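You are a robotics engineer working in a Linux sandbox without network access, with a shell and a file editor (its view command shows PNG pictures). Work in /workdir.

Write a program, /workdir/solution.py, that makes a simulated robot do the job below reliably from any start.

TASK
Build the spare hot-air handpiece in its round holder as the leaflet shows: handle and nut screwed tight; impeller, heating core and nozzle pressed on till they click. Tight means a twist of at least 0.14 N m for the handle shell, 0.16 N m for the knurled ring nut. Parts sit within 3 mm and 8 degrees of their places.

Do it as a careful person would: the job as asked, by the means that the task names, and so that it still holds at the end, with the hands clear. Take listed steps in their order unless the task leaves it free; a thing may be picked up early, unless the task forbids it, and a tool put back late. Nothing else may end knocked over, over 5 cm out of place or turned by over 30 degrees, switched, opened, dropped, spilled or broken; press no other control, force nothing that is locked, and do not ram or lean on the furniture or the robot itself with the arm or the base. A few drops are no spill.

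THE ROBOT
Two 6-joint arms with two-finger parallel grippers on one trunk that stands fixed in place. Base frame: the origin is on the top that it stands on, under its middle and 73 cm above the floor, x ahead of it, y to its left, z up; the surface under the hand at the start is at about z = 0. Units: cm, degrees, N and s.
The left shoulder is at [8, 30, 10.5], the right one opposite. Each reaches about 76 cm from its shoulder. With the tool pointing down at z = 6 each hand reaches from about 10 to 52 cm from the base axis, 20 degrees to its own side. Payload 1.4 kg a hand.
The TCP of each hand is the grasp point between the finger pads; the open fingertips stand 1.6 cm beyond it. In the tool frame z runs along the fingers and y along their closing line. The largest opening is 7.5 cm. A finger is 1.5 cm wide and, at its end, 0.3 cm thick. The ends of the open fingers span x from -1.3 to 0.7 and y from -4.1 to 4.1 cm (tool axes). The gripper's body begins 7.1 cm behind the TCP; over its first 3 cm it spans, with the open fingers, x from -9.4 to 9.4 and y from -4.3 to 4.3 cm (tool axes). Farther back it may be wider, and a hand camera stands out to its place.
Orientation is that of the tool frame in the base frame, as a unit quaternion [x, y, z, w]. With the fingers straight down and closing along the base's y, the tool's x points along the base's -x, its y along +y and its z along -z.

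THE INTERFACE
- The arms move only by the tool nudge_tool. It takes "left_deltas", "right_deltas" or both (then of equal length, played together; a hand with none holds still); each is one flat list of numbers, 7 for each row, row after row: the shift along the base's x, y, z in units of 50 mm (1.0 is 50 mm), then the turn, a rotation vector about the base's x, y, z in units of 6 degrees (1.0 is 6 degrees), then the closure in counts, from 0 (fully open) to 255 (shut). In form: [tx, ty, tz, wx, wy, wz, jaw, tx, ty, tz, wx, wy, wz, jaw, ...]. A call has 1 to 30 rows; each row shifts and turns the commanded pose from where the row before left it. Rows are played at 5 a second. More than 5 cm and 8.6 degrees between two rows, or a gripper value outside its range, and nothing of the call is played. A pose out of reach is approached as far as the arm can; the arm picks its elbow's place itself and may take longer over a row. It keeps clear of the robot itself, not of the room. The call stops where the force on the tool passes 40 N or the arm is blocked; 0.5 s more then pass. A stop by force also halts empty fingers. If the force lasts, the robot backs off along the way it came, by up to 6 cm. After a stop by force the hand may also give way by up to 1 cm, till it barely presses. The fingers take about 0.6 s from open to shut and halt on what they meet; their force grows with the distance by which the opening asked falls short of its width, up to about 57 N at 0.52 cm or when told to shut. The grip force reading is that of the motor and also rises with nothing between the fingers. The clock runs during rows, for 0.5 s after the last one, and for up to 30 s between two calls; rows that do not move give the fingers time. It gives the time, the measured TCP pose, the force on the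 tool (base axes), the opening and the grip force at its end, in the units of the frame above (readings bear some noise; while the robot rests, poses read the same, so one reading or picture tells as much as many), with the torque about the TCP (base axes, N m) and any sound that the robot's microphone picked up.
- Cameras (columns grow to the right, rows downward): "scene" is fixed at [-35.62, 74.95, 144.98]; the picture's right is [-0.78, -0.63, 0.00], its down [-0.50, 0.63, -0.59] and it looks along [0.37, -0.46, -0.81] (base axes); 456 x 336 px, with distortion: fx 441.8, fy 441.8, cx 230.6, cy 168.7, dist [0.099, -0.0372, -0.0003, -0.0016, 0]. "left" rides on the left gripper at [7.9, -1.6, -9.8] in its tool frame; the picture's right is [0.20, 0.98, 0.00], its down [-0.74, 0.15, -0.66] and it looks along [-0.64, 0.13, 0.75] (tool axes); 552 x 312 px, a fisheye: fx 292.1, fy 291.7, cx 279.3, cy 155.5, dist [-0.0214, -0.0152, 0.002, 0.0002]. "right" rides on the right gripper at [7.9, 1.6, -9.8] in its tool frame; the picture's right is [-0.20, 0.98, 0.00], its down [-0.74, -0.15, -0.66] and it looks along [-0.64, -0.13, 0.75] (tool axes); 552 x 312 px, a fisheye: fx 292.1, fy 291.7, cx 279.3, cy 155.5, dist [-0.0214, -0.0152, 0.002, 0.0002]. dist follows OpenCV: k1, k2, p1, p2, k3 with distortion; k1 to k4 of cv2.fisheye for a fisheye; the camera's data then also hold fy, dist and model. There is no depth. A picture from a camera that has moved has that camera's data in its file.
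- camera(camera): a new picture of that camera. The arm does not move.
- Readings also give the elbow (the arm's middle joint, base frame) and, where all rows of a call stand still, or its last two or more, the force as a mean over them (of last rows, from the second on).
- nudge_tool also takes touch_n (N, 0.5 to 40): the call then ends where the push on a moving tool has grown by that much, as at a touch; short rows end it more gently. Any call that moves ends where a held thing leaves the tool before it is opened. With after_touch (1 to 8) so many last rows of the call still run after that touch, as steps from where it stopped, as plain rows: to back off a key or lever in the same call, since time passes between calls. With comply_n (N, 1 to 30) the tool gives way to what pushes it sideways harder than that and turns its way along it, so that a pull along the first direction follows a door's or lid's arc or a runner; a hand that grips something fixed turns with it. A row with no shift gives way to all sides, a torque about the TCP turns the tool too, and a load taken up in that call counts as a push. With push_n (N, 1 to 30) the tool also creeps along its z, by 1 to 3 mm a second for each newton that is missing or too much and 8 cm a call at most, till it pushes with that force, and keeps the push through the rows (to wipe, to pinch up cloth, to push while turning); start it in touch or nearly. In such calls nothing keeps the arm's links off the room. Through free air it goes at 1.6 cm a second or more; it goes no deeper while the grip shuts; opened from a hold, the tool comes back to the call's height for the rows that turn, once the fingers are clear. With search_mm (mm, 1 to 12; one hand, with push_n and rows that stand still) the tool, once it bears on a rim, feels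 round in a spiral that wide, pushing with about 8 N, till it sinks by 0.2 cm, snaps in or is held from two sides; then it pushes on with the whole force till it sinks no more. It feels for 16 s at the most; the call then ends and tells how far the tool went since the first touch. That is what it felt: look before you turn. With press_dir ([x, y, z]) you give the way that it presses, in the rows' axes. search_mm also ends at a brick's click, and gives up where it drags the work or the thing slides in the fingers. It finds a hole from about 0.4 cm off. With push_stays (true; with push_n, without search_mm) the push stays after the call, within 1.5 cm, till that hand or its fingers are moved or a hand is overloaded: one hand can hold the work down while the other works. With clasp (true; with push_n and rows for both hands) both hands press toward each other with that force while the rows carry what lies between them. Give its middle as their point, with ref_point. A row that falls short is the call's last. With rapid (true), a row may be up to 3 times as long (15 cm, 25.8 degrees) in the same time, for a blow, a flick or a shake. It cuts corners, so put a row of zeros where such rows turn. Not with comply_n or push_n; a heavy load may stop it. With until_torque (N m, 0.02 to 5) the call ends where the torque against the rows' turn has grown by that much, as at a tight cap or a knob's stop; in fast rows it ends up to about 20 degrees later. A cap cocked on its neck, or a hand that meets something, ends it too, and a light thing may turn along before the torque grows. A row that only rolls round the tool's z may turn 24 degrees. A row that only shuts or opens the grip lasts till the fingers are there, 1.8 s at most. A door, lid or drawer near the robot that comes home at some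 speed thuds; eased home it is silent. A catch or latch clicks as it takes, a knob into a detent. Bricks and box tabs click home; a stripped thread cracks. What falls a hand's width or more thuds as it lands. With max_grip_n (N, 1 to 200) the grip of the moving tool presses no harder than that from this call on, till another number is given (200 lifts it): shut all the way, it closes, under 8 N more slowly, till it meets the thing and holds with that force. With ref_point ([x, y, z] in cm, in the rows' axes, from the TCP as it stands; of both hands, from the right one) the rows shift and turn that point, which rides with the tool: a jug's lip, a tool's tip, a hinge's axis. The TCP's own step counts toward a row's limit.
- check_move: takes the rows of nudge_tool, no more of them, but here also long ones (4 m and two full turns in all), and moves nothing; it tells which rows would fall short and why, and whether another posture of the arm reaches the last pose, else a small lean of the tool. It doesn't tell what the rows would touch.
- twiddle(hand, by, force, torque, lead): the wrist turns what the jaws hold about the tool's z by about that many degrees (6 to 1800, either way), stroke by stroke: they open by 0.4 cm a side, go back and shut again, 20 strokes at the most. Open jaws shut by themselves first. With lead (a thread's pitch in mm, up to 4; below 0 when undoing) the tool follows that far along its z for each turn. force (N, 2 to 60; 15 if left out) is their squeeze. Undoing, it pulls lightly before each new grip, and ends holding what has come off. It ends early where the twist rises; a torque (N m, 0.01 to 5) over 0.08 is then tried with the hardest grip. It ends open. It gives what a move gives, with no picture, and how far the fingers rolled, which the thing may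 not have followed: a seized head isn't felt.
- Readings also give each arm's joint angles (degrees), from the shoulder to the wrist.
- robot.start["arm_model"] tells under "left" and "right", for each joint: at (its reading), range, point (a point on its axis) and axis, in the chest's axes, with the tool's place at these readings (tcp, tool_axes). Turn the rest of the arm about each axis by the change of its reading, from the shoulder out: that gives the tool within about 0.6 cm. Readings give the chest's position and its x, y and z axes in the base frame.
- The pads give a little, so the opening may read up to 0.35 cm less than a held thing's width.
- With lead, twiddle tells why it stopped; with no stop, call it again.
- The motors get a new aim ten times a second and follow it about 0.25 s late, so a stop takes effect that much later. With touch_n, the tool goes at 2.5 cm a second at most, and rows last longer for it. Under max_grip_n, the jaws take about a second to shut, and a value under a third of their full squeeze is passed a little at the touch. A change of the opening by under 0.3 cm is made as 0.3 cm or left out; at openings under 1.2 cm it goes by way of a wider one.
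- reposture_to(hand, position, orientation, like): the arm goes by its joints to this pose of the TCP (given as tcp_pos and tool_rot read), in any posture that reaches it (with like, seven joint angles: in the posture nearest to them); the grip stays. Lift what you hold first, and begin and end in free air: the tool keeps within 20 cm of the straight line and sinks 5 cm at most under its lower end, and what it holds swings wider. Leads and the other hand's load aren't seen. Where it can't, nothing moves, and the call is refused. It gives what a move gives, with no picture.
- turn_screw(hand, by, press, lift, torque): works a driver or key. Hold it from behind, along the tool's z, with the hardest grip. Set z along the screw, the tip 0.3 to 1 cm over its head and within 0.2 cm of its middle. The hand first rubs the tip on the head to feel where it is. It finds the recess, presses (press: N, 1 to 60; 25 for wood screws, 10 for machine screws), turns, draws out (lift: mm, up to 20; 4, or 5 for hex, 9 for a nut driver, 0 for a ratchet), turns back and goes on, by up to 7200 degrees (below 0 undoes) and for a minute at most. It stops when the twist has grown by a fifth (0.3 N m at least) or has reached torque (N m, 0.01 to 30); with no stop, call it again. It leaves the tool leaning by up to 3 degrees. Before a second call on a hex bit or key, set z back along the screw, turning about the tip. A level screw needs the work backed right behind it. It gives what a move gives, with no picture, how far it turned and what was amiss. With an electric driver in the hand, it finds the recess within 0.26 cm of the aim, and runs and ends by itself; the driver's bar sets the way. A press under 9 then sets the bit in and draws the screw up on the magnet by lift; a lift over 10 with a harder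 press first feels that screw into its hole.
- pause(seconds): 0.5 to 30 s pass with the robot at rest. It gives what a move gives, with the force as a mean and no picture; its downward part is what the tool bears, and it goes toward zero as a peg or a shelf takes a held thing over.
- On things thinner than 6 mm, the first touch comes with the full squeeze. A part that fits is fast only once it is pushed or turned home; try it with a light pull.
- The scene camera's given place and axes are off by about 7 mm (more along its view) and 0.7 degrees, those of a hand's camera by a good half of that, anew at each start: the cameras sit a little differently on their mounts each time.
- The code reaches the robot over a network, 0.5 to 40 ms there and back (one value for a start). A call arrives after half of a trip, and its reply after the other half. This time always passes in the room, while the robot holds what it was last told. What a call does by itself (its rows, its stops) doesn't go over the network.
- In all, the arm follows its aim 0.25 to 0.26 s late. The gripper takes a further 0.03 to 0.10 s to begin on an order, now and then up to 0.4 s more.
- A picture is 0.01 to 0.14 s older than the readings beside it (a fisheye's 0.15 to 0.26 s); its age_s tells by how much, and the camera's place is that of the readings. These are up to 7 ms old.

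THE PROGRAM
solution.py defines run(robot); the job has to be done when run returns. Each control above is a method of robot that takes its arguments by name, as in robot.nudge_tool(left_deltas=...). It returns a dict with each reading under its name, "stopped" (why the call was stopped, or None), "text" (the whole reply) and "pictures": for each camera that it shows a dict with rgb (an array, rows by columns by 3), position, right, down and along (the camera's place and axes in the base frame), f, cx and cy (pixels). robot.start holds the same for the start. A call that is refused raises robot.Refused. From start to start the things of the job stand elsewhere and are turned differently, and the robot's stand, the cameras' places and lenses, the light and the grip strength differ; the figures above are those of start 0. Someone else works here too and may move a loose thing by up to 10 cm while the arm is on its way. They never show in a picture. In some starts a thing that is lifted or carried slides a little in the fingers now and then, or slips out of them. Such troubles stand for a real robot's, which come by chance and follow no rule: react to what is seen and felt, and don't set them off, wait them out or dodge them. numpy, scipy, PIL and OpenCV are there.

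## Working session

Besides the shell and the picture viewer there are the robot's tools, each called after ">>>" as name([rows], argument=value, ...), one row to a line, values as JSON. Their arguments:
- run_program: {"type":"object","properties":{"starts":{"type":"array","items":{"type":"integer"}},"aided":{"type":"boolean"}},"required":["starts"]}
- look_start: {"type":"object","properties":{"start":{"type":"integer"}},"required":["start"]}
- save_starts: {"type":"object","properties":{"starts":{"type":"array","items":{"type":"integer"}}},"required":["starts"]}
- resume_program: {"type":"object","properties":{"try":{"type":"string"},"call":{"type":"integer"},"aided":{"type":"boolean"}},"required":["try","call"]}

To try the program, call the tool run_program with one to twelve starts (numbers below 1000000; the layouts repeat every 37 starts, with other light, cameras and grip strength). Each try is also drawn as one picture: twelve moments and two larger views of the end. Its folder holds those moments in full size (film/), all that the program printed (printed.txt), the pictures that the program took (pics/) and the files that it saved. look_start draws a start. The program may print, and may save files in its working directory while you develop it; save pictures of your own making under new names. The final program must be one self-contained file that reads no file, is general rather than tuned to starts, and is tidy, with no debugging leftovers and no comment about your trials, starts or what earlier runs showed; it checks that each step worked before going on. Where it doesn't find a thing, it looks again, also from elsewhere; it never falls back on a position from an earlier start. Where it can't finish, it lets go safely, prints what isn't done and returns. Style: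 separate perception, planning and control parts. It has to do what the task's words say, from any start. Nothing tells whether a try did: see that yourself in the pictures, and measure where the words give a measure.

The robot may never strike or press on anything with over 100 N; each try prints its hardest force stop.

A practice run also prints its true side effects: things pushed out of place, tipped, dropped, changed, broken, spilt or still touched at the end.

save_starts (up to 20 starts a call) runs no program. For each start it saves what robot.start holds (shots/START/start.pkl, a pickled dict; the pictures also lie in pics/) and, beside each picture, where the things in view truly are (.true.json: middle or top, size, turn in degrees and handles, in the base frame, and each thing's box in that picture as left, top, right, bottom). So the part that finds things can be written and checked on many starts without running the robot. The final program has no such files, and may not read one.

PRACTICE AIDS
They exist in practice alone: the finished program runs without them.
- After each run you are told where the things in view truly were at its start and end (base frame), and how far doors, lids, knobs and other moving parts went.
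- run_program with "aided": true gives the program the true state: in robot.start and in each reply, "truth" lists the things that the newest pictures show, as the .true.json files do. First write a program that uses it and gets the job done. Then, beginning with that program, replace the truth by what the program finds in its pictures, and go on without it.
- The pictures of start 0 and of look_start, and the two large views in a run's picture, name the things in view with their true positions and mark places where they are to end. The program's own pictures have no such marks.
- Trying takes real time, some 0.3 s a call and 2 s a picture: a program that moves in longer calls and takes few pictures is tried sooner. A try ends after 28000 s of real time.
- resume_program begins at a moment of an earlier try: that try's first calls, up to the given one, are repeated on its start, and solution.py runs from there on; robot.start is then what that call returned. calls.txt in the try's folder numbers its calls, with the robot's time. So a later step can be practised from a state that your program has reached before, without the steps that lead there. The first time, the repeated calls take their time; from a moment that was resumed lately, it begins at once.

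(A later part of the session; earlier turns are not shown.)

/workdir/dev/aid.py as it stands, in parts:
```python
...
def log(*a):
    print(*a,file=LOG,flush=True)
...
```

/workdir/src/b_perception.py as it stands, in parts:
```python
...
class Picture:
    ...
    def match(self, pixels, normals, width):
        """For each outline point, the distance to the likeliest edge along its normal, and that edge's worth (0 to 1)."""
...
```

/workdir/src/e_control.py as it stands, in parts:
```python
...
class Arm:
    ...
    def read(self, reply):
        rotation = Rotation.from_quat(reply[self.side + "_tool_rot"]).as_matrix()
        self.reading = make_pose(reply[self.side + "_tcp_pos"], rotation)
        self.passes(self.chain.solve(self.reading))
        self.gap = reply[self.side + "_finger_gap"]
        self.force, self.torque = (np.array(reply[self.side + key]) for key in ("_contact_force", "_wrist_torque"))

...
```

View /tmp/a.png

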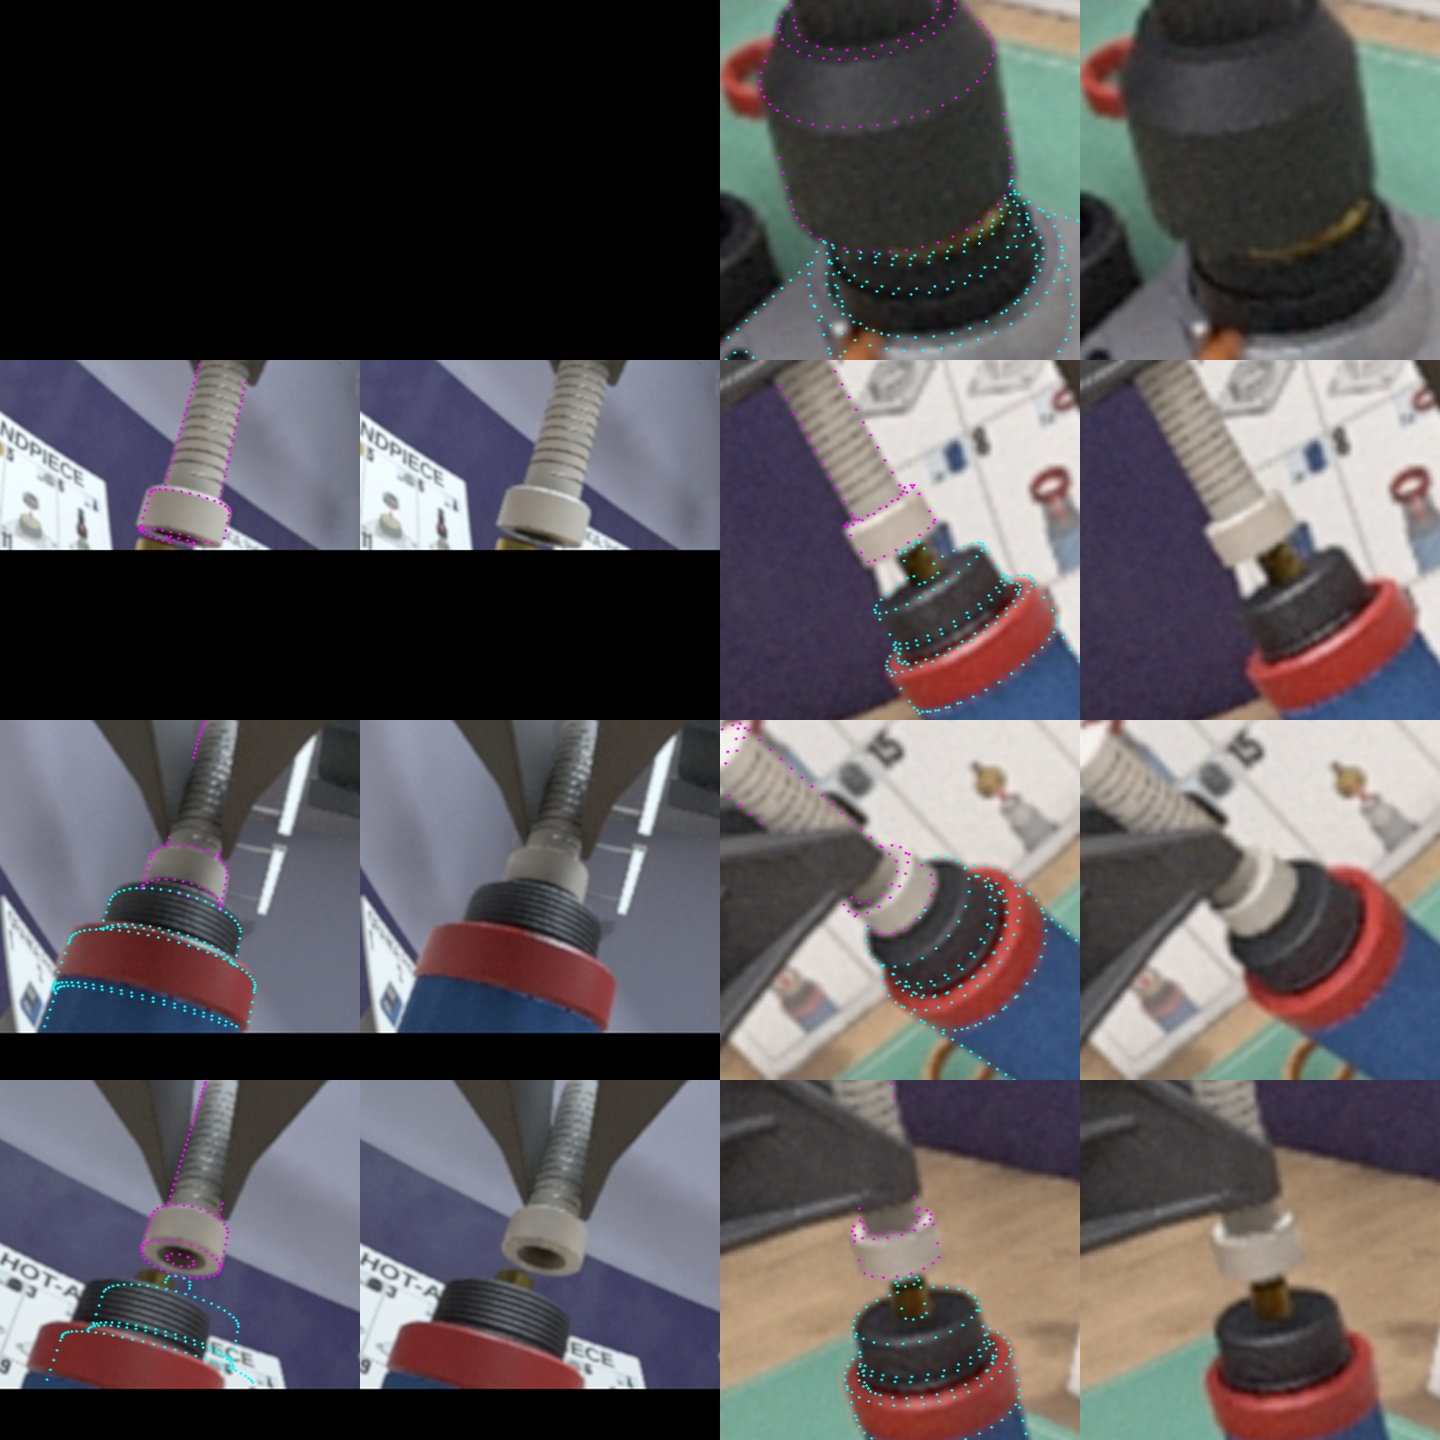

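```bash
cd /workdir && cat src/b_perception.py
```

```text
# ======================================================================================================================
# Perception: pictures, the fit of outlines to their edges, and the arms' calibration
# ======================================================================================================================

class Calibration:
    """How an arm's true pose follows from its readings.

    The values: six joint offsets, a shift and a tilt of the base, the camera's seat, and four joints' sag per cm of lever.
    """

    USUAL = np.r_[np.zeros(10), -0.9 * DEG, np.zeros(6), np.array([0.005, 0.01, 0.035, 0.07]) * DEG]
    SPREAD = np.r_[np.full(6, 2.5 * DEG), np.full(3, 1.0), np.full(2, 0.7 * DEG), np.full(3, 0.3), np.full(3, 0.3 * DEG),
                   np.array([0.01, 0.015, 0.015, 0.04]) * DEG]
    HAND_MASS = np.array([-3.0, 0, -10])

    def __init__(self, chain, side):
        self.chain, self.side, self.values = chain, side, self.USUAL.copy()

    @property
    def footing(self):
        tilt = turn(np.r_[self.values[9:11], 0])
        return make_pose(self.chain.base - tilt @ self.chain.base + self.values[6:9], tilt)

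    @property
    def mount(self):
        return nudged(CAMERA_MOUNT[self.side], self.values[11:17])

    def offsets(self, q):
        return self.values[:6] + np.r_[0, self.values[17:], 0] * self.chain.levers(q, self.HAND_MASS)

    def frames(self, q):
        return self.footing @ self.chain.frames(q + self.offsets(q))

    def tool(self, q):
        return self.frames(q)[..., 6, :, :]

    def solve(self, pose):
        """The joint readings at which the tool truly has this pose."""
        q = self.chain.solve(inverse(self.footing) @ pose)
        return q - self.offsets(q - self.offsets(q))

    def jacobian(self, q, point):
        """The twist about a point that rides with the camera, for a change of each of the values."""
        frames = self.frames(q)
        axes = np.vstack([Chain.axes_of(frames), np.eye(3)[:2]])
        pivots = np.vstack([frames[:6, :3, 3], frames[[0, 0], :3, 3]])
        jacobian = np.zeros((6, len(self.values)))
        jacobian[:, [0, 1, 2, 3, 4, 5, 9, 10]] = np.vstack([np.cross(axes, point - pivots).T, axes.T])
        jacobian[:3, 6:9] = np.eye(3)
        jacobian[:3, 11:14] = jacobian[3:, 14:17] = frames[6, :3, :3]
        jacobian[:, 17:] = jacobian[:, 1:5] * self.chain.levers(q, self.HAND_MASS)[1:5]
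        return jacobian


class Body:
    """A thing with its estimated pose, the pose it is expected in, and how far off that may be."""

    def __init__(self, name, pose):
        self.name, self.shape, self.pose, self.doubt = name, SHAPES[name], pose, 0.1
        self.expect(0.1, 0.1 * DEG)

    @property
    def axis(self):
        return self.pose[:3, 2]

    @property
    def foot(self):
        return self.pose[:3, 3]

    @property
    def middle(self):
        return self.at(self.shape.height / 2)

    @property
    def bounds(self):
        extent = self.shape.span * np.sqrt(np.maximum(1 - self.axis ** 2, 0)) + self.shape.height / 2 * np.abs(self.axis)
        return self.middle - extent, self.middle + extent

    def at(self, height):
        return self.foot + self.axis * height

    def expect(self, shift, tilt, spin=1e-3, axes=np.eye(3), pivot=None, parent=None):
        """Sets the prior: spreads of the pivot's shift and of the tilt along these axes, and of the spin.

        With a parent (another body, or the picture of the hand that holds it) the expected pose rides with that.
        """
        self.parent, self.expected = parent, self.pose if parent is None else inverse(parent.pose) @ self.pose
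        lever = np.zeros(3) if pivot is None else pivot - self.foot
        rows = np.zeros((7, 6))
        rows[:3] = np.hstack([axes.T, np.cross(lever, axes.T)]) / np.reshape(shift, (-1, 1))
        rows[3:6, 3:] = axes.T @ (np.eye(3) - np.outer(self.axis, self.axis)) / np.reshape(tilt, (-1, 1))
        rows[6, 3:] = self.axis / spin
        self.stiffness = rows.T @ rows
        return self

    def add_prior(self, normal):
        terms, expected = [(self, np.eye(6))], self.expected
        if self.parent is not None:
            expected, carried = self.parent.pose @ expected, np.eye(6)
            carried[:3, 3:] = np.cross(self.foot - self.parent.pose[:3, 3], np.eye(3))
            terms.append((self.parent, -carried))
        normal.add(terms, twist_between(self.pose, expected), self.stiffness)

    def distance(self, points):
        return self.shape.distance(to_local(self.pose, points))


class Picture:
    """A hand camera's picture, with the arm's readings at that moment, and the other arm's (calibration, joints, opening)."""

    PLAY = np.r_[np.full(3, 0.05), np.full(3, 0.12 * DEG)]

    def __init__(self, data, calibration, gap, slack, other_arm):
        self.calibration, self.gap, self.other_arm = calibration, gap, other_arm
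        self.rgb = data["rgb"]
        self.smooth = cv2.GaussianBlur(self.rgb.astype(np.float32), (0, 0), 0.6)
        self.focal, self.centre = np.array([data["f"], data["fy"]]), np.array([data["cx"], data["cy"]])
        self.lens = np.r_[np.array(data["dist"])[::-1], 1]
        axes = Rotation.from_matrix(np.array([data["right"], data["down"], data["along"]]).T).as_matrix()
        self.q = calibration.chain.solve(make_pose(data["position"], axes) @ inverse(CAMERA_MOUNT[calibration.side])) + slack
        self.play = np.zeros(6)
        self.refresh()

    def refresh(self):
        self.pose = nudged(self.calibration.tool(self.q) @ self.calibration.mount, self.play)
        self.tool = self.pose @ inverse(self.calibration.mount)
        self.eye = self.pose[:3, 3]

    def edges(self):
        return edge_field(self.smooth, 1.2)

    def project(self, points, camera=None):
        p = to_local(self.pose if camera is None else camera, points)
        off_axis = np.hypot(p[..., 0], p[..., 1]) + 1e-9
        angle = np.minimum(np.arctan2(off_axis, p[..., 2]), 1.4)
        return p[..., :2] * (angle * np.polyval(self.lens, angle * angle) / off_axis)[..., None] * self.focal + self.centre

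    def rays(self, pixels):
        p = (pixels - self.centre) / self.focal
        bent = np.linalg.norm(p, axis=-1, keepdims=True) + 1e-9
        angle = bent
        for _ in range(6):
            angle = bent / np.polyval(self.lens, angle * angle)
        return np.concatenate([p / bent * np.sin(angle), np.cos(angle)], -1) @ self.pose[:3, :3].T

    def on_level(self, pixels, height):
        """Where the rays through these pixels meet a level plane."""
        rays = self.rays(pixels)
        return self.eye + rays * (height - self.eye[2]) / np.minimum(rays[..., 2:], -1e-3)

    def contains(self, pixels, border=3):
        size = np.array(self.rgb.shape[1::-1])
        inside = ((pixels > border) & (pixels < size - 1 - border)).all(-1)
        return inside & (np.linalg.norm(pixels - self.centre, axis=-1) < 1.0 * self.focal[0])

    def hidden_by_arms(self, points):
        calibration, q, gap = self.other_arm
        frames = calibration.frames(q)
        links = np.vstack([link_spheres(frames), link_spheres(self.calibration.frames(self.q))]) - self.eye
        along = np.clip(unit(points - self.eye) @ links.T, 0, np.linalg.norm(points - self.eye, axis=1, keepdims=True) - 3)
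        hidden = ((links ** 2).sum(1) - 2 * along * (unit(points - self.eye) @ links.T) + along ** 2 < 3.0 ** 2).any(1)
        hidden |= hand_hides(frames[6], gap, self.eye, points, 0.15, calibration.side)
        return hidden | hand_hides(self.tool, self.gap, self.eye, points, 0.08)

    def clear(self):
        """Per pixel, 1 where the picture shows the room and 0 where it shows the robot or the lens's rim."""
        pixels = np.dstack(np.meshgrid(*[np.arange(1.5, size, 4) for size in self.rgb.shape[1::-1]]))
        hidden = self.hidden_by_arms(self.eye + 45 * self.rays(pixels.reshape(-1, 2))).reshape(pixels.shape[:2])
        clear = cv2.erode((self.contains(pixels, 2) & ~hidden).astype(np.float32), np.ones((2, 2)))
        return cv2.resize(clear, self.rgb.shape[1::-1])

    def sample(self, pixels, image=None):
        grid = np.atleast_3d(pixels if pixels.ndim == 3 else pixels[None]).astype(np.float32)
        values = cv2.remap(self.smooth if image is None else image, grid, None, cv2.INTER_LINEAR,
                           borderMode=cv2.BORDER_REPLICATE)
        return values if pixels.ndim == 3 else values[0]

    def edge_profile(self, pixels, normals, reach):
        """Steps along the normals and the contrast across them there; contrast along them counts against it."""
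        steps = np.arange(-reach - 0.5, reach + 0.75, 0.5)
        along = normals[:, ::-1] * (-1, 1)
        left, middle, right = (self.sample((pixels + k * along)[:, None] + steps[:, None] * normals[:, None])
                               for k in (-1, 0, 1))
        mean = (left + middle + right) / 3
        across = np.linalg.norm(mean[:, 2:] - mean[:, :-2], axis=2)
        lengthwise = np.linalg.norm(left - right, axis=2)[:, 1:-1] / 2
        scale = np.sqrt(mean[:, 1:-1].mean(2) + 25) / 2.2
        return steps[1:-1], across, np.maximum(across - lengthwise, 0) / scale

    def match(self, pixels, normals, width):
        """For each outline point, the distance to the likeliest edge along its normal, and that edge's worth (0 to 1)."""
        steps, across, contrast = self.edge_profile(pixels, normals, max(np.ceil(2 * width), 2))
        peak = (across[:, 1:-1] >= across[:, :-2]) & (across[:, 1:-1] > across[:, 2:])
        score = peak * (contrast / (contrast + 1.5))[:, 1:-1] * np.exp(-0.5 * (steps[1:-1] / width) ** 2)
        i, k = np.arange(len(pixels)), score.argmax(1) + 1
        a, b, c = across[i, k - 1], across[i, k], across[i, k + 1]
        distance = steps[k] + 0.5 * np.clip(0.5 * (a - c) / np.minimum(a - 2 * b + c, -1e-6), -0.5, 0.5)
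        return distance, (score.max(1) > 0.01) * contrast[i, k] ** 2 / (contrast[i, k] ** 2 + 1)


def hand_hides(tool, gap, eye, points, margin, whole_side=None):
    """Whether a hand stands between the eye and the points; with a side, its wrist and camera count too."""
    pieces = [(hull, tool @ frame, grow) for frame in finger_frames(gap)
              for hull, grow in ((FINGER_TIP, margin), (FINGER_ROOT, margin + 0.08))] + [(HAND_BODY, tool, margin + 0.2)]
    if whole_side:
        pieces += [(hull, tool, margin) for hull in (HAND_WRIST, CAMERA_STALK, CAMERA_HEAD[whole_side])]
    hidden = np.zeros(len(points), bool)
    for hull, pose, grow in pieces:
        hidden |= hull.hides(to_local(pose, eye), to_local(pose, points), grow)
    return hidden


class Outline:
    """The points of a body's outline that a picture should show."""

    def __init__(self, picture, body, others=()):
        self.picture, self.body = picture, body
        distance = np.linalg.norm(body.middle - picture.eye)
        reach = body.shape.reach / distance
        self.points = self.tangents = np.zeros((0, 3))
        self.count = self.possible = 0
        if not picture.contains(picture.project(body.middle), -reach * 330) and reach < 0.3:
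            if angle_between(body.middle - picture.eye, picture.pose[:3, 2]) > 1.0 + reach:
                return
        local, tangents = body.shape.outline(to_local(body.pose, picture.eye), max(0.2, distance / 75))
        points = to_world(body.pose, local)
        seen = picture.contains(picture.project(points))
        seen[seen] = ~picture.hidden_by_arms(points[seen])
        for other in others:
            span = reach + other.shape.reach / np.linalg.norm(other.middle - picture.eye)
            if other is not body and seen.any() and angle_between(other.middle - picture.eye, body.middle - picture.eye) < span:
                seen[seen] = ~other.shape.hides(to_local(other.pose, picture.eye), to_local(other.pose, points[seen]))
        self.points, self.tangents, self.count, self.possible = local[seen], tangents[seen], seen.sum(), len(seen)

    def place(self, pose=None):
        """The points in the base frame, their pixels, and the outline's normals in the picture."""
        pose = self.body.pose if pose is None else pose
        points = to_world(pose, self.points)
        pixels = self.picture.project(points)
        along = unit(self.picture.project(to_world(pose, self.points + 0.01 * self.tangents)) - pixels)
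        return points, pixels, along[..., ::-1] * (-1, 1)

    def beyond(self, radius):
        """Keeps only the points that are farther than this from the body's axis."""
        kept = np.hypot(*self.points[:, :2].T) > radius
        self.points, self.tangents, self.count = self.points[kept], self.tangents[kept], kept.sum()
        return self

    def fit(self, poses=None, shifts=0.0):
        """How well the outline lies on edges, summed over its points, for many poses or many shifts in the picture."""
        _, pixels, normals = self.place(poses)
        return (self.picture.sample(pixels + shifts, self.picture.edges) * double_angle(normals)).sum((1, 2))

    def support(self):
        """The share of the outline that lies on edges."""
        distance, worth = self.picture.match(*self.place()[1:], 1.0)
        return float(np.mean(worth * np.exp(-(distance / 1.2) ** 2)))


def outlines_of(pictures, bodies, others=()):
    found = (Outline(picture, body, list(bodies) + list(others)) for picture in pictures for body in bodies)
    return [outline for outline in found if outline.count >= 8]


def slopes(picture, points, pixels, normals, camera=None):
    """How far each outline point moves along its normal (pixels) for a shift of one cm along each axis."""
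    return np.stack([((picture.project(points + 1e-3 * e, camera) - pixels) * normals).sum(1) for e in np.eye(3)], 1) * 1e3


def finger_outline(gap, eye):
    """Points and tangents, in tool axes, on the edges of the fingers that stand out against the background."""
    points, tangents = [], []
    for frame in finger_frames(gap):
        inward = -to_local(frame, eye)[1]
        kinds = ["outer"] + ["far"] * bool(inward > 0.6) + ["near"] * bool(inward < -0.3)
        for a, b in (np.array(edge) for kind in kinds for edge in FINGER_EDGES[kind]):
            share = np.linspace(0.1, 0.85, int(np.linalg.norm(b - a) * 3) + 1)[:, None]
            points.append(to_world(frame, a + share * (b - a)))
            tangents.append(np.tile(frame[:3, :3] @ unit(b - a), (len(share), 1)))
    return np.vstack(points), np.vstack(tangents)


class Normal:
    """The normal equations of one least-squares step, over blocks of unknowns that belong to objects."""

    def __init__(self, blocks):
        self.slots, size = {}, 0
        for owner, length in blocks:
            self.slots[id(owner)], size = np.arange(size, size + length), size + length
        self.matrix, self.vector = np.zeros((size, size)), np.zeros(size)

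    def add(self, terms, residual, weight, doubt=None):
        """Adds equations; doubt is how the residuals may all be off together, by one unknown of unit spread."""
        terms = [(self.slots[id(owner)], jacobian) for owner, jacobian in terms if id(owner) in self.slots]
        if terms:
            slots, jacobian = np.concatenate([t[0] for t in terms]), np.hstack([t[1] for t in terms])
            weighted = jacobian.T @ weight if weight.ndim == 2 else jacobian.T * weight
            if doubt is not None:
                weighted = weighted - np.outer(weighted @ doubt, weight * doubt) / (1 + weight @ doubt ** 2)
            self.matrix[np.ix_(slots, slots)] += weighted @ jacobian
            self.vector[slots] += weighted @ residual

    def solve(self):
        step = np.linalg.solve(self.matrix, self.vector)
        return lambda owner: step[self.slots[id(owner)]]

    def covariance(self, owner):
        slots = self.slots[id(owner)]
        return np.linalg.inv(self.matrix)[np.ix_(slots, slots)]


def edge_weight(distance, worth, width):
    """The weight of an edge point; neighbours along an outline share much of their error."""
    return worth / (1 + (distance / (0.6 * width)) ** 2) / (0.7 * width) ** 2


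SIZE_DOUBT = 0.015


def adjust(pictures, free, fixed=(), widths=(3, 2, 1.5, 1, 1), calibrate=False, play=1.0, others=()):
    """Moves the free bodies, the cameras within their play and, if asked, the calibrations until outlines lie on edges."""
    calibrations = list({id(p.calibration): p.calibration for p in pictures}.values()) if calibrate else []
    bodies, normal, outlines = list(free) + list(fixed), None, []
    for n, width in enumerate(widths):
        if n % 2 == 0:
            outlines = outlines_of(pictures, bodies, others)
        normal = Normal([(c, len(c.values)) for c in calibrations] + [(x, 6) for x in list(free) + list(pictures) * (play > 0)])
        for outline in outlines:
            picture, body = outline.picture, outline.body
            points, pixels, normals = outline.place()
            distance, worth = picture.match(pixels, normals, width)
            slope = slopes(picture, points, pixels, normals)
            by_camera = -np.hstack([slope, np.cross(points - picture.eye, slope)])
            terms = [(body, np.hstack([slope, np.cross(points - body.foot, slope)])), (picture, by_camera)]
            if calibrate:
                terms.append((picture.calibration, by_camera @ picture.calibration.jacobian(picture.q, picture.eye)))
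            normal.add(terms, distance, edge_weight(distance, worth, width), SIZE_DOUBT * slope @ (body.middle - picture.eye))
        for picture in pictures if calibrate else ():
            add_finger_edges(normal, picture, min(width, 2), 3 / len(pictures))
        apply_step(normal, pictures, free, calibrations, play)
    return normal


def register(picture, bodies, others=(), reach=7):
    """Turns the camera, by up to so many pixels, to where the bodies' outlines lie best on edges."""
    shifts = box_corners(*[np.arange(-reach, reach + 0.5, 0.7)] * 2, [0])[:, :2]
    outlines = outlines_of([picture], bodies, others)
    if outlines:
        fit = sum(outline.fit(shifts=shifts[:, None]) for outline in outlines) / sum(outline.count for outline in outlines)
        across, down = shifts[(fit - 0.06 * (shifts ** 2).sum(1) / reach ** 2).argmax()] / picture.focal
        picture.play = picture.play + np.r_[0, 0, 0, picture.pose[:3, :3] @ (down, -across, 0)]
        picture.refresh()


def best_pose(pictures, body, poses, penalty=0.0, others=()):
    """Moves the body to the one of these poses in which its outline lies best on edges."""
    outlines = outlines_of(pictures, [body], others)
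    if outlines:
        fit = np.mean([outline.fit(poses) / outline.count for outline in outlines], 0)
        body.pose = poses[(fit - penalty).argmax()]


def find_in_hand(pictures, part, tool, others):
    """Finds a held part where it may have slid or turned between the pads."""
    for reach, stride in ((1.2, 0.2), (0.2, 0.05)):
        pivot = part.at(to_local(part.pose, to_world(tool, 0.8 * EZ))[0, 2])
        lever = np.linalg.norm(pivot - part.middle) + part.shape.reach
        along, across, swung = box_corners(*[np.arange(-r, r + stride / 2, stride)
                                             for r in (reach, min(reach, 0.6), stride * round(reach * lever / stride / 3))]).T
        moves = make_pose(pivot + along[:, None] * part.axis + across[:, None] * np.cross(tool[:3, 1], part.axis),
                          turn(swung[:, None] / lever * tool[:3, 1])) @ make_pose(-pivot)
        best_pose(pictures, part, moves @ part.pose, 0.05 * np.sqrt(along ** 2 + across ** 2 + (swung / 2) ** 2), others)


def add_finger_edges(normal, picture, width, share):
    mount = picture.calibration.mount
    points, tangents = finger_outline(picture.gap, mount[:3, 3])
    pixels = picture.project(points, mount)
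    normals = unit(picture.project(points + 0.01 * tangents, mount) - pixels)[:, ::-1] * (-1, 1)
    distance, worth = picture.match(pixels, normals, width)
    slope = slopes(picture, points, pixels, normals, mount)
    jacobian = np.zeros((len(points), len(picture.calibration.values)))
    jacobian[:, 11:17] = -np.hstack([slope, np.cross(points - mount[:3, 3], slope)])
    normal.add([(picture.calibration, jacobian)], distance, share * edge_weight(distance, worth, width))


def apply_step(normal, pictures, free, calibrations, play):
    """Adds the priors to the normal equations, solves them and moves everything by the result."""
    for calibration in calibrations:
        normal.add([(calibration, np.eye(len(calibration.values)))], calibration.USUAL - calibration.values,
                   calibration.SPREAD ** -2.0)
    for picture in pictures if play else ():
        normal.add([(picture, np.eye(6))], -picture.play, (play * Picture.PLAY) ** -2.0)
    for body in free:
        body.add_prior(normal)
    step = normal.solve()
    for calibration in calibrations:
        calibration.values = calibration.values + step(calibration)
    for picture in pictures:
        picture.play = picture.play + (step(picture) if play else 0)
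        picture.refresh()
    for body in free:
        body.pose = nudged(body.pose, step(body))


def find_camera_seat(pictures):
    """A first value for the camera's seat on the hand: where the fingers' edges lie in all of these pictures."""
    calibration = pictures[0].calibration
    field = np.mean([edge_field(picture.smooth, 1.5) for picture in pictures], 0)
    nominal = CAMERA_MOUNT[calibration.side]
    points, tangents = finger_outline(pictures[0].gap, nominal[:3, 3])
    best = np.zeros(3)
    for span in (0.9, 0.15):
        shifts = best + box_corners(*[np.linspace(-span, span, 19)] * 3)
        pixels = pictures[0].project(points - shifts[:, None], nominal)
        along = unit(pictures[0].project(points - shifts[:, None] + 0.01 * tangents, nominal) - pixels)
        best = shifts[(pictures[0].sample(pixels, field) * double_angle(along[..., ::-1] * (-1, 1))).sum((1, 2)).argmax()]
    calibration.values[11:14] = best
    for picture in pictures:
        picture.refresh()


def double_angle(normals):
    return np.stack([normals[..., 0] ** 2 - normals[..., 1] ** 2, 2 * normals[..., 0] * normals[..., 1]], -1)


def edge_field(image, blur):
    """Per pixel, the direction across the local edge as a doubled angle, with a length of 0 (flat) to 1 (a clear edge)."""
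    gx, gy = cv2.Sobel(image, -1, 1, 0) / 8, cv2.Sobel(image, -1, 0, 1) / 8
    xx, xy, yy = (gx * gx).sum(2), (gx * gy).sum(2), (gy * gy).sum(2)
    field = np.dstack([xx - yy, 2 * xy]) / (xx + yy + 0.25 * (image.mean(2) + 25))[..., None]
    return cv2.GaussianBlur(field, (0, 0), blur) if blur else field
```

```bash
cd /workdir && cat src/c_search.py; grep -n "class Calibration" -A62 src/a_geometry.py
```

```text
def features_of(picture):
    """Distinctive spots, spread over the whole picture: their pixels and their descriptions."""
    grey = cv2.cvtColor((255 * (picture.rgb / 255) ** 0.6).astype(np.uint8), cv2.COLOR_RGB2GRAY)
    spots, codes = cv2.SIFT_create(contrastThreshold=0.003, edgeThreshold=7).detectAndCompute(grey, None)
    pixels, strength = np.array([spot.pt for spot in spots]), np.array([spot.response * spot.size for spot in spots])
    cell = (pixels // 40) @ (1, 100)
    keep = (((cell[:, None] == cell) & (strength[:, None] < strength)).sum(1) < 10) & (picture.sample(pixels, picture.clear) > 0.9)
    return pixels[keep], np.sqrt(codes[keep] / codes[keep].sum(1, keepdims=True))


def crossings(eyes, rays):
    """For pairs of rays: where they come nearest, their miss there as an angle, and how well they fix that point."""
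    normal, base = np.cross(rays[..., 0, :], rays[..., 1, :]), eyes[..., 1, :] - eyes[..., 0, :]
    sine = np.linalg.norm(normal, axis=-1) + 1e-6
    depths = (np.cross(base[..., None, :], rays[..., ::-1, :]) * normal[..., None, :]).sum(-1) / sine[..., None] ** 2
    miss = (base * normal).sum(-1) / sine / np.maximum(depths.mean(-1), 10)
    return (eyes + depths[..., None] * rays).mean(-2), miss, sine * ((depths > 12) & (depths < 65)).all(-1)


def tie_rays(pictures):
    """Spots that two pictures share: the numbers of both pictures, and both rays in the cameras' axes."""
    features, numbers, rays = [features_of(picture) for picture in pictures], [], []
    for pair in itertools.combinations(range(len(pictures)), 2):
        likeness = features[pair[0]][1] @ features[pair[1]][1].T
        best, (second, first) = likeness.argmax(1), np.partition(likeness, -2, axis=1)[:, -2:].T
        sure = np.flatnonzero((likeness.argmax(0)[best] == np.arange(len(best))) & (1 - first < 0.55 * (1 - second)))
        rays.append(np.stack([pictures[n].rays(features[n][0][spots]) @ pictures[n].pose[:3, :3]
                              for n, spots in zip(pair, (sure, best[sure]))], 1))
        numbers += [pair] * len(sure)
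    return np.array(numbers), np.vstack(rays)


def calibrate_roughly(pictures):
    """A first calibration of both arms: rays to the same spot have to meet, and most of the low spots lie on the bench."""
    calibrations = list(dict.fromkeys(picture.calibration for picture in pictures))
    for calibration in calibrations:
        find_camera_seat([picture for picture in pictures if picture.calibration is calibration])
    numbers, rays = tie_rays(pictures)
    usual, spread = np.tile(Calibration.USUAL[:11], 2), np.tile(Calibration.SPREAD[:11], 2)

    def meet(deviations, chosen=slice(None)):
        for calibration, values in zip(calibrations, np.split(usual + deviations * spread, 2)):
            calibration.values[:11] = values
        for picture in pictures:
            picture.refresh()
        cameras = np.array([picture.pose for picture in pictures])[numbers[chosen]]
        return crossings(cameras[..., :3, 3], (cameras[..., :3, :3] @ rays[chosen, ..., None])[..., 0])

    def residuals(deviations, chosen, on_bench, width):
        points, miss, sine = meet(deviations, chosen)
        return np.r_[np.arctan(miss / width), on_bench * np.arctan(points[:, 2] / (40 * width)), 2 * deviations]

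    deviations = np.zeros(len(usual))
    for width in np.array([5, 2, 1, 0.5, 0.3]) * DEG:
        points, miss, sine = meet(deviations)
        chosen = (np.abs(miss) < 3 * width) & (sine > 0.2) & (points[:, 2] > -1 - 200 * width)
        on_bench = sine * (np.abs(points[:, 2]) < 0.4 + 70 * width) * (width < 1.5 * DEG)
        deviations = least_squares(residuals, deviations, max_nfev=6, args=(chosen, on_bench[chosen], width)).x
    meet(deviations)


class Chart:
    """A piece of the bench in level layers, each with the level edges (as doubled angles) that the pictures agree on."""

    CELL, LAYER, LAYERS = 0.2, 0.4, 34

    def __init__(self, pictures, low, high):
        self.low, size = np.array(low, float), np.ceil(np.subtract(high, low) / self.CELL).astype(int)
        layers = np.zeros((self.LAYERS, size[1], size[0], 3), np.float32)
        for picture in pictures:
            height, below = picture.eye[2], picture.eye[:2]
            flat, pitch = self.laid_flat(picture)
            for layer, level in zip(layers, np.arange(0, height - 8, self.LAYER)):
                stretch = height / (height - level) / pitch
                offset = (self.low - below) * stretch + (len(flat) - 1) / 2
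                layer += cv2.warpAffine(flat, np.c_[np.eye(2) * stretch * self.CELL, offset], tuple(size),
                                        flags=cv2.INTER_LINEAR | cv2.WARP_INVERSE_MAP)
        self.layers = [[layer[..., i] / (layer[..., 2] + 0.25) for i in (0, 1)] for layer in layers]

    @staticmethod
    def laid_flat(picture, reach=1.5, count=75, zoom=8):
        """The picture's edges as if it showed the bench alone, times a weight, and that weight; and the size of a pixel."""
        height = picture.eye[2]
        ticks = (np.arange(count) - (count - 1) / 2) * 2 * reach / count
        offsets = np.dstack(np.meshgrid(ticks, ticks) + (-np.ones((count, count)),))
        pixels = cv2.resize(picture.project(picture.eye + offsets * height), None, fx=zoom, fy=zoom)
        nearness = cv2.resize(np.minimum(30 / height / np.linalg.norm(offsets, axis=2), 1.2) ** 3, None, fx=zoom, fy=zoom)
        weight = (picture.sample(pixels, picture.clear) * nearness)[..., None].astype(np.float32)
        return np.dstack([edge_field(picture.sample(pixels), 1.0) * weight, weight]), 2 * reach * height / count / zoom

    def response(self, points, tangents):
        """For each place on the chart, how well edges through these points lie on its edges when they are moved there."""
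        total = np.zeros_like(self.layers[0][0])
        rows, columns = total.shape
        cells = np.round(points / (self.CELL, self.CELL, self.LAYER)).astype(int)
        for (dx, dy, level), angle in zip(cells, -double_angle(unit(tangents[:, :2])).astype(np.float32) / len(points)):
            target = total[max(-dy, 0):max(rows - dy, 0), max(-dx, 0):max(columns - dx, 0)][:rows - abs(dy), :columns - abs(dx)]
            for layer, share in zip(self.layers[min(max(level, 0), self.LAYERS - 1)], angle):
                target += layer[max(dy, 0):, max(dx, 0):][:target.shape[0], :target.shape[1]] * share
        return total

    def peaks(self, poses, points, tangents, count):
        """The best places for edges (in a thing's own frame) in any of these poses: the responses and the moved poses."""
        responses = np.array([self.response(to_world(pose, points), tangents @ pose[:3, :3].T) for pose in poses])
        best = responses.max(0)
        rows, columns = np.nonzero((best >= cv2.dilate(best, np.ones((9, 9)))) & (best > 0.03))
        order = np.argsort(-best[rows, columns])[:count]
        rows, columns = rows[order], columns[order]
        places = np.c_[np.c_[columns, rows] * self.CELL + self.low, 0 * rows]
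        return best[rows, columns], make_pose(places) @ poses[responses[:, rows, columns].argmax(0)]


@functools.lru_cache(None)
def template_of(name, tilt):
    """A part at rest in all headings that differ, and points and tangents on the level edges that show from above."""
    shape, pose = SHAPES[name], resting(name, tilt)
    eyes = to_local(pose, 30 * EZ + 12 * heading(np.arange(5) * 0.4 * np.pi))
    points, tangents = (np.vstack(column) for column in zip(*[shape.outline(eye, 0.3) for eye in eyes]))
    level = np.flatnonzero(np.abs(tangents @ pose[2, :3]) < 0.5)
    level = level[(np.arange(90 if name == "holder" else 48) * 0.618034 % 1 * len(level)).astype(int)]
    headings = np.arange(0, 360, 10 if shape.height < 9 else 6) if np.sin(tilt) > 0.1 else range(0, 90, 5) if name == "holder" else [0]
    return make_pose(rotation=about(2, np.array(headings) * DEG)) @ pose, points[level], tangents[level]


def colours_at(pictures, points, others=()):
    """For sets of points, their colour in the pictures: log brightness, and the logs of red and blue against green."""
    total, weights = 0, 1e-6
    for picture in pictures:
        pixels = picture.project(points)
        weight = picture.sample(pixels, picture.clear) * np.linalg.norm(points - picture.eye, axis=2).clip(25) ** -3 * 3e4
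        for other in others:
            hidden = other.shape.hides(to_local(other.pose, picture.eye), to_local(other.pose, points.reshape(-1, 3)))
            weight = weight * np.where(hidden, 0.01, 1).reshape(weight.shape)
        total = total + (np.log(picture.sample(pixels) + 8) * weight[..., None]).sum(1)
        weights = weights + weight.sum(1, keepdims=True)
    return total / weights @ np.array([[1 / 3, 1, 0], [1 / 3, -1, -1], [1 / 3, 0, 1]])


COLOURS = {"holder": (5.0, 0.03, -0.02), "drum": (3.5, 0.1, -0.1), "motor": (4.75, 0.11, -0.16), "damper": (4.5, 0.23, -1.15),
           "impeller": (5.0, 0.04, -0.08), "handle": (3.85, 0.05, -0.05), "sleeve": (4.0, -0.37, 0.39),
           "trim": (4.25, 0.88, -0.21), "core": (5.15, 0.06, -0.12), "mica": (4.05, 0.29, -0.51),
           "barrel": (4.35, 0.15, -0.25), "insulator": (4.5, 0.32, -0.49), "nut": (3.85, 0.07, -0.11),
           "guard": (4.4, 0.11, -0.17), "nozzle": (4.2, 0.27, -0.73)}
STUB_HUE, STUB_HIDDEN = (0.63, -0.67), 0.3
TOPPLING, COCKED = ("handle", "core", "nozzle"), 4 * DEG


def off_colour(pictures, name, points, others=()):
    """A penalty for each set of points: nothing where the pictures show the thing's colour, up to 1 where they do not."""
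    colour = np.array(COLOURS[name])
    spread = (0.3, 0.12, 0.12) + 0.15 * np.abs(colour) * (0, 1, 1)
    squares = (((colours_at(pictures, points, others) - colour) / spread) ** 2).sum(1)
    return squares / (squares + 16)


def rests_of(name):
    """The tilts at which a part can rest, each with a penalty: some need a fall, some one end on the holder's plate."""
    if name == "holder":
        return [(0, 0)]
    rests = [(0, 0), (lying_tilt(name), 0 if name in TOPPLING else 0.12)]
    rests += [(lying_tilt(name) + sign * PLATE_TOP / (0.75 * SHAPES[name].height), 0.06) for sign in (1, -1) if name in TOPPLING]
    return rests + [(np.pi, 0.12)] * (name in ("drum", "motor", "impeller", "barrel", "nut"))


def leans(body):
    """Whether a body is at a tilt that it cannot have on the bare bench."""
    return np.abs(angle_between(body.axis, EZ) - np.array([0, lying_tilt(body.name), np.pi])).min() > 3.5 * DEG


def on_bench(body, doubt=1.0):
    """Lets a body move as far as its rest on the bench allows; doubt is how far off its place may be."""
    spin, body.doubt = 5 * DEG if body.shape.block is not None else 1e-3, doubt
    if leans(body):
        return body.expect([doubt, doubt, 0.04], np.array([4, 4, 10]) * DEG, spin, pivot=lowest_point(body.name, body.pose))
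    if abs(body.axis[2]) > 0.9:
        return body.expect([doubt, doubt, 0.015], 0.1 * DEG, spin)
    return body.expect([doubt, doubt, 0.03], np.array([0.5, 0.5, 10]) * DEG, spin, pivot=body.middle)


def proposals(pictures, chart, name, rests, count):
    """The likeliest poses of a part on a chart, by edges and colour: (worth, penalty of that rest, pose), best first."""
    found = []
    for tilt, penalty in rests:
        responses, poses = chart.peaks(*template_of(name, tilt), 60 if tilt == 0 else 150)
        if len(poses):
            worths = responses - penalty - off_colour(pictures, name, to_world(poses, SHAPES[name].bulk[::2]))
            found += [(worth, penalty, pose) for worth, pose in zip(worths, poses)]
    return sorted(found, key=lambda proposal: -proposal[0])[:count]


def turned_right(pictures, body):
    """Gives the holder and the drum their headings: the slot is on the worker's side, and the stub is orange."""
    if body.name == "holder":
        body.pose = min(body.pose @ SPINS[::6], key=lambda pose: pose[0, 0])
    elif body.name == "drum":
        poses = body.pose @ make_pose(rotation=about(2, np.arange(0, 360, 4) * DEG))
        doubts = stub_doubts(pictures, body, poses)
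        body.pose = poses[sum(np.roll(doubts, k) / (2 + abs(k)) for k in range(-4, 5)).argmin()]
    return body


def stub_doubts(pictures, drum, poses):
    """For poses of the drum that differ in their spin: how far the hue at the stub's place is from the stub's."""
    points = to_world(poses, box_corners(np.linspace(3, 4.1, 5), (-0.2, 0.2), STUB_HEIGHT + np.array([-0.2, 0.2])))
    middles, hidden = points.mean(1), True
    for picture in pictures:
        hidden &= (drum.shape.hides(to_local(drum.pose, picture.eye), to_local(drum.pose, middles))
                   | (picture.sample(picture.project(middles), picture.clear) < 0.5))
    off_hue = np.linalg.norm(colours_at(pictures, points, [drum])[:, 1:] - STUB_HUE, axis=1)
    return np.where(hidden, STUB_HIDDEN, np.minimum(off_hue, 0.5)) + (middles[:, 2] < 0.3)


def find_stub(pictures, drum, others):
    """Spins the drum, by a little, to where its stub lies on edges and has its hue."""
    spins = np.arange(-20, 20.1, 0.7) * DEG
    poses = drum.pose @ make_pose(rotation=about(2, spins))
    worths = -stub_doubts(pictures, drum, poses) - 0.3 * np.abs(spins)
    for outline in outlines_of(pictures, [drum], others):
        if outline.beyond(drum.shape.radius + 0.1).count:
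            worths += outline.fit(poses) / max(outline.count, 10) / len(pictures)
    drum.pose = poses[worths.argmax()]


def best_views(pictures, body, count):
    """The pictures that show most of a body, from nearest."""
    points = to_world(body.pose, body.shape.bulk)
    worths = np.array([picture.sample(picture.project(points), picture.clear).mean() ** 2
                       / max(np.linalg.norm(body.middle - picture.eye), 20) for picture in pictures])
    return [pictures[i] for i in np.argsort(-worths)[:count] if worths[i] > 0.002]


def evidence(pictures, body, others=(), by_colour=0.7):
    """How well the pictures bear a body out, by its outline and its colour: about 0.7 if it is there, under 0.3 if not."""
    outlines = outlines_of(pictures, [body], others)
    shares = [outline.count / outline.possible for outline in outlines]
    if sum(shares) < 0.3:
        return np.nan
    others = [other for other in others if other is not body]
    colour = off_colour(pictures, body.name, to_world(body.pose, body.shape.bulk)[None], others)[0]
    return np.average([outline.support() for outline in outlines], weights=shares) - by_colour * colour


def overlap(a, b):
    return (a.distance(to_world(b.pose, b.shape.bulk * (0.7, 0.7, 1))) < 0.15).mean() > 0.1 or np.linalg.norm(a.middle - b.middle) < 1.5


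def is_outside(body, blocks):
    return all(block.distance(body.middle) > 0 for block in blocks)


def find_parts(pictures, names, known, fixtures, low, high):
    """Searches a piece of the bench for these parts, beside the known bodies and outside the fixtures. Gives them by name."""
    chart, candidates = Chart(pictures, low, high), []
    for name in names:
        for _, penalty, pose in proposals(pictures, chart, name, rests_of(name), 6 if name in TOPPLING else 4):
            body = on_bench(turned_right(pictures, Body(name, pose)))
            views = best_views(pictures, body, 6)
            adjust(views, [body], widths=(3, 2, 1.5, 1), play=0, others=known)
            candidates.append((np.nan_to_num(evidence(views, body, known)) - penalty, body))
    found = {}
    for worth, body in sorted(candidates, key=lambda candidate: (candidate[1].name != "holder", -candidate[0])):
        others, skin = [*known, *found.values()], to_world(body.pose, body.shape.skin())
        borne = not leans(body) or any(other.name == "holder" and other.distance(skin).min() < 0.5 for other in others)
        free = not any(overlap(other, body) for other in others) and is_outside(body, fixtures)
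        if worth > 0.3 and borne and free and body.name not in found:
            found[body.name] = on_bench(body, 0.2)
    return found


def follow_part(pictures, expected, others):
    """Finds a loose part near where it is expected. Gives the part as it is found, and the evidence for it."""
    body, doubt = on_bench(Body(expected.name, expected.pose), expected.doubt), expected.doubt
    turns = about(2, np.array([0] if abs(body.axis[2]) > 0.9 else range(-3, 4)) * 8 * DEG * doubt)
    shifts = box_corners(*[np.linspace(-2.4, 2.4, 19) * doubt] * 2, [0])
    poses = (make_pose(body.middle + shifts[:, None], turns) @ make_pose(-body.middle) @ body.pose).reshape(-1, 4, 4)
    best_pose(pictures, body, poses, 0.015 * np.linalg.norm(poses[:, :3, 3] - body.foot, axis=1) ** 2 / doubt ** 2, others)
    adjust(pictures, [body], widths=(2, 1.5, 1, 1), play=1.5, others=others)
    return on_bench(body, 0.25), evidence(pictures, body, others)


def find_on_stack(pictures, part, stack, heights, tilts):
    """Fits the stack, and on it a part at one of these heights, upright or cocked by one of the tilts. Gives its evidence."""
    holder, *rest = stack
    for picture in pictures:
        register(picture, stack, [part])
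    rises = heights - part.foot[2]
    cocks = np.vstack([np.zeros((1, 3))] + [tilt * heading(np.arange(12) * 30 * DEG) for tilt in tilts])
    poses = make_pose(part.foot + rises[:, None, None] * part.axis, turn(cocks) @ part.pose[:3, :3])
    penalty = 0.04 * np.minimum(np.abs(rises), 1)[:, None] + 0.06 * cocks.any(1)
    best_pose(pictures, part, poses.reshape(-1, 4, 4), penalty.ravel(), rest)
    doubt = 1 if angle_between(part.axis, EZ) < COCKED else 3
    part.expect([0.04 * doubt, 0.04 * doubt, 0.3], doubt * DEG, 3 * DEG if part.name == "drum" else 1e-3, parent=part.parent)
    adjust(pictures, rest + [part], [holder], (2, 1.5, 1), play=2)
    return evidence(pictures, part, rest, 0.25)


def calibrate_on_landmarks(pictures, low, high):
    """Refines a rough calibration on the upright parts that are plainest to see."""
    chart, landmarks = Chart(pictures, low, high), []
    for name in SHAPES:
        landmarks += [on_bench(turned_right(pictures, Body(name, pose)))
                      for worth, _, pose in proposals(pictures, chart, name, [(0, 0)], 1) if worth > 0.3]
    adjust(pictures, landmarks, widths=(5, 4, 3, 2, 1.5, 1), calibrate=True, play=1.5)
    return landmarks


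def find_leaflets(pictures, holder):
    """The leaflets on their stands behind the holder and to its sides: where a sheet's width of paper begins."""
    xs, ys = holder.foot[0] + np.arange(0, 32, 0.5), holder.foot[1] + np.arange(-85, 60, 0.5)
    colours = colours_at(pictures, box_corners(xs, ys, [0])[:, None]).reshape(len(xs), len(ys), 3)
    white = colours_at(pictures, to_world(holder.pose, box_corners((-2.5, 0, 2.5), (-4.3, 4.3), [PLATE_TOP]))[None])[0]
    paper = np.clip(1.3 - np.linalg.norm((colours - white)[..., 1:], axis=2) / 0.25, 0, 1) * (colours[..., 0] > white[0] - 0.3)
    ticks, headings, responses = np.arange(-25, 25.1, 0.5), np.arange(-18, 18.1, 1.5) * DEG, []
    for rotation in about(2, headings):
        depth, side, _ = (box_corners(ticks, ticks, [0]) @ rotation).T.reshape(3, len(ticks), -1)
        sheet = (depth > 0) & (depth < 2) & (np.abs(side) < LEAFLET_HALF[1])
        round_it = (depth > -1.5) & (depth < 2) & (np.abs(side) < LEAFLET_HALF[1] + 3) & ~sheet
        responses.append(cv2.filter2D(paper, -1, sheet / sheet.sum() - round_it / round_it.sum()))
    best, leaflets = np.max(responses, 0), []
    while best.max() > 0.4:
        i, j = np.unravel_index(best.argmax(), best.shape)
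        rotation = about(2, headings[np.array(responses)[:, i, j].argmax()]) @ about(1, LEAFLET_LEAN)
        leaflets.append(Block(make_pose((xs[i], ys[j], 0), rotation) @ make_pose(LEAFLET_HALF * (1, 0, 1)), LEAFLET_HALF + (0.5, 1.2, 0.5)))
        best[:, np.abs(ys - ys[j]) < 38] = 0
    return leaflets


def find_trays(chart):
    """The scrap tray, if it is on the chart: the one thing of the neighbour's that stands among the parts."""
    corners = box_corners((-1, 1), (-1, 1), [2])[[0, 1, 3, 2]] * TRAY_HALF
    sides, share = np.roll(corners, -1, 0) - corners, np.linspace(0.15, 0.85, 12)[:, None, None]
    responses, poses = chart.peaks(make_pose(rotation=about(2, np.arange(0, 180, 5) * DEG)), np.vstack(corners + share * sides),
                                   np.tile(sides, (len(share), 1)), 1)
    return [Block(shifted(pose, TRAY_HALF * EZ), TRAY_HALF + 0.2) for pose in poses[responses > 0.4]]
```

```bash
cd /workdir && cat > dev/rel.py <<'E'
import sys,re,glob,numpy as np
np.set_printoptions(precision=1,suppress=True,linewidth=200)
num=lambda s: np.array([float(x) for x in s.split()])
lim=float(sys.argv[2]) if len(sys.argv)>2 else 2.0
allrel=[]
for d in sorted(glob.glob('runs/%s_start*'%sys.argv[1]),key=lambda s:int(s.split('start')[1])):
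    L=open(d+'/log.txt').read().split('\n'); out=[]; pend=[]
    for l in L:
        m=re.match(r'(\d+) t=\d+ w=\d+ (measure|HEIGHT) (\w+) z (\S+) tilt \S+ err \[(.*?)\].*sup \[(.*?)\]',l)
        if not m: continue
        if m[2]=='measure': pend.append((m[1],m[3],num(m[5]),num(m[6])))
        else:
            e=num(m[5]); 
            if pend:
                r=np.array([p[2]-e*(1,1,0) for p in pend]); blind=np.mean([p[3][1]<0.35 for p in pend])
                k=np.linalg.norm(r[1:,:2].mean(0) if len(r)>1 else r[0,:2]); allrel.append((k,blind>0.5,abs(r[:,2].mean()),m[3],len(r)))
                if k>lim or len(r)>3: out.append('%s:%s n%d %s%s'%(pend[0][0],m[3],len(r),r[1:].mean(0) if len(r)>1 else r[0],' blind' if blind>0.5 else ''))
            pend=[]
    print(d.split('start')[1],'gauge',e[:2],'|',' ; '.join(out))
for b in (False,True):
    v=np.array([(a[0],a[2],a[4]) for a in allrel if a[1]==b]); print('blind' if b else 'seen',len(v),'xy',np.percentile(v[:,0],[50,90,100]),'z',np.percentile(v[:,1],[50,90,100]),'n',v[:,2].mean())
import collections; print(collections.Counter(a[3] for a in allrel if a[1]))
E
python dev/rel.py 035
```

```text
1 gauge [-5.6  3.4] | 
2 gauge [5.6 1.3] | 442:trim n2 [ 2.6 -1.  -0.2]
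3 gauge [-12.2   7.9] | 
4 gauge [-6.5 -0.7] | 474:core n5 [-0.   0.4 -1.2] ; 586:mica n4 [1.6 0.8 1.5]
5 gauge [-12.7   3.5] | 492:trim n2 [ 2.1 -0.5 -0.6] ; 670:barrel n4 [ 0.8  1.3 -0.1]
7 gauge [-10.6   4.4] | 545:mica n8 [-2.7 -2.9 -0.1] blind
8 gauge [-10.7   2. ] | 
9 gauge [-6.3  5.6] | 
11 gauge [ 4.4 -8.9] | 479:trim n2 [ 2.1 -1.2  0. ] ; 647:barrel n4 [1.9 2.  0.7]
12 gauge [2.9 1.1] | 
13 gauge [4.8 4.8] | 479:trim n2 [ 1.8 -1.8  0.7] ; 524:core n2 [-1.  -1.8  0. ]
16 gauge [-10.8  -4. ] | 344:handle n12 [ 3.7  2.3 -3.2] blind
seen 146 xy [0.8 1.6 2.8] z [0.5 1.4 2. ] n 2.1027397260273974
blind 15 xy [0.9 3.1 4.3] z [1.  1.9 3.3] n 3.3333333333333335
Counter({'handle': 8, 'barrel': 3, 'core': 1, 'mica': 1, 'damper': 1, 'impeller': 1})
```

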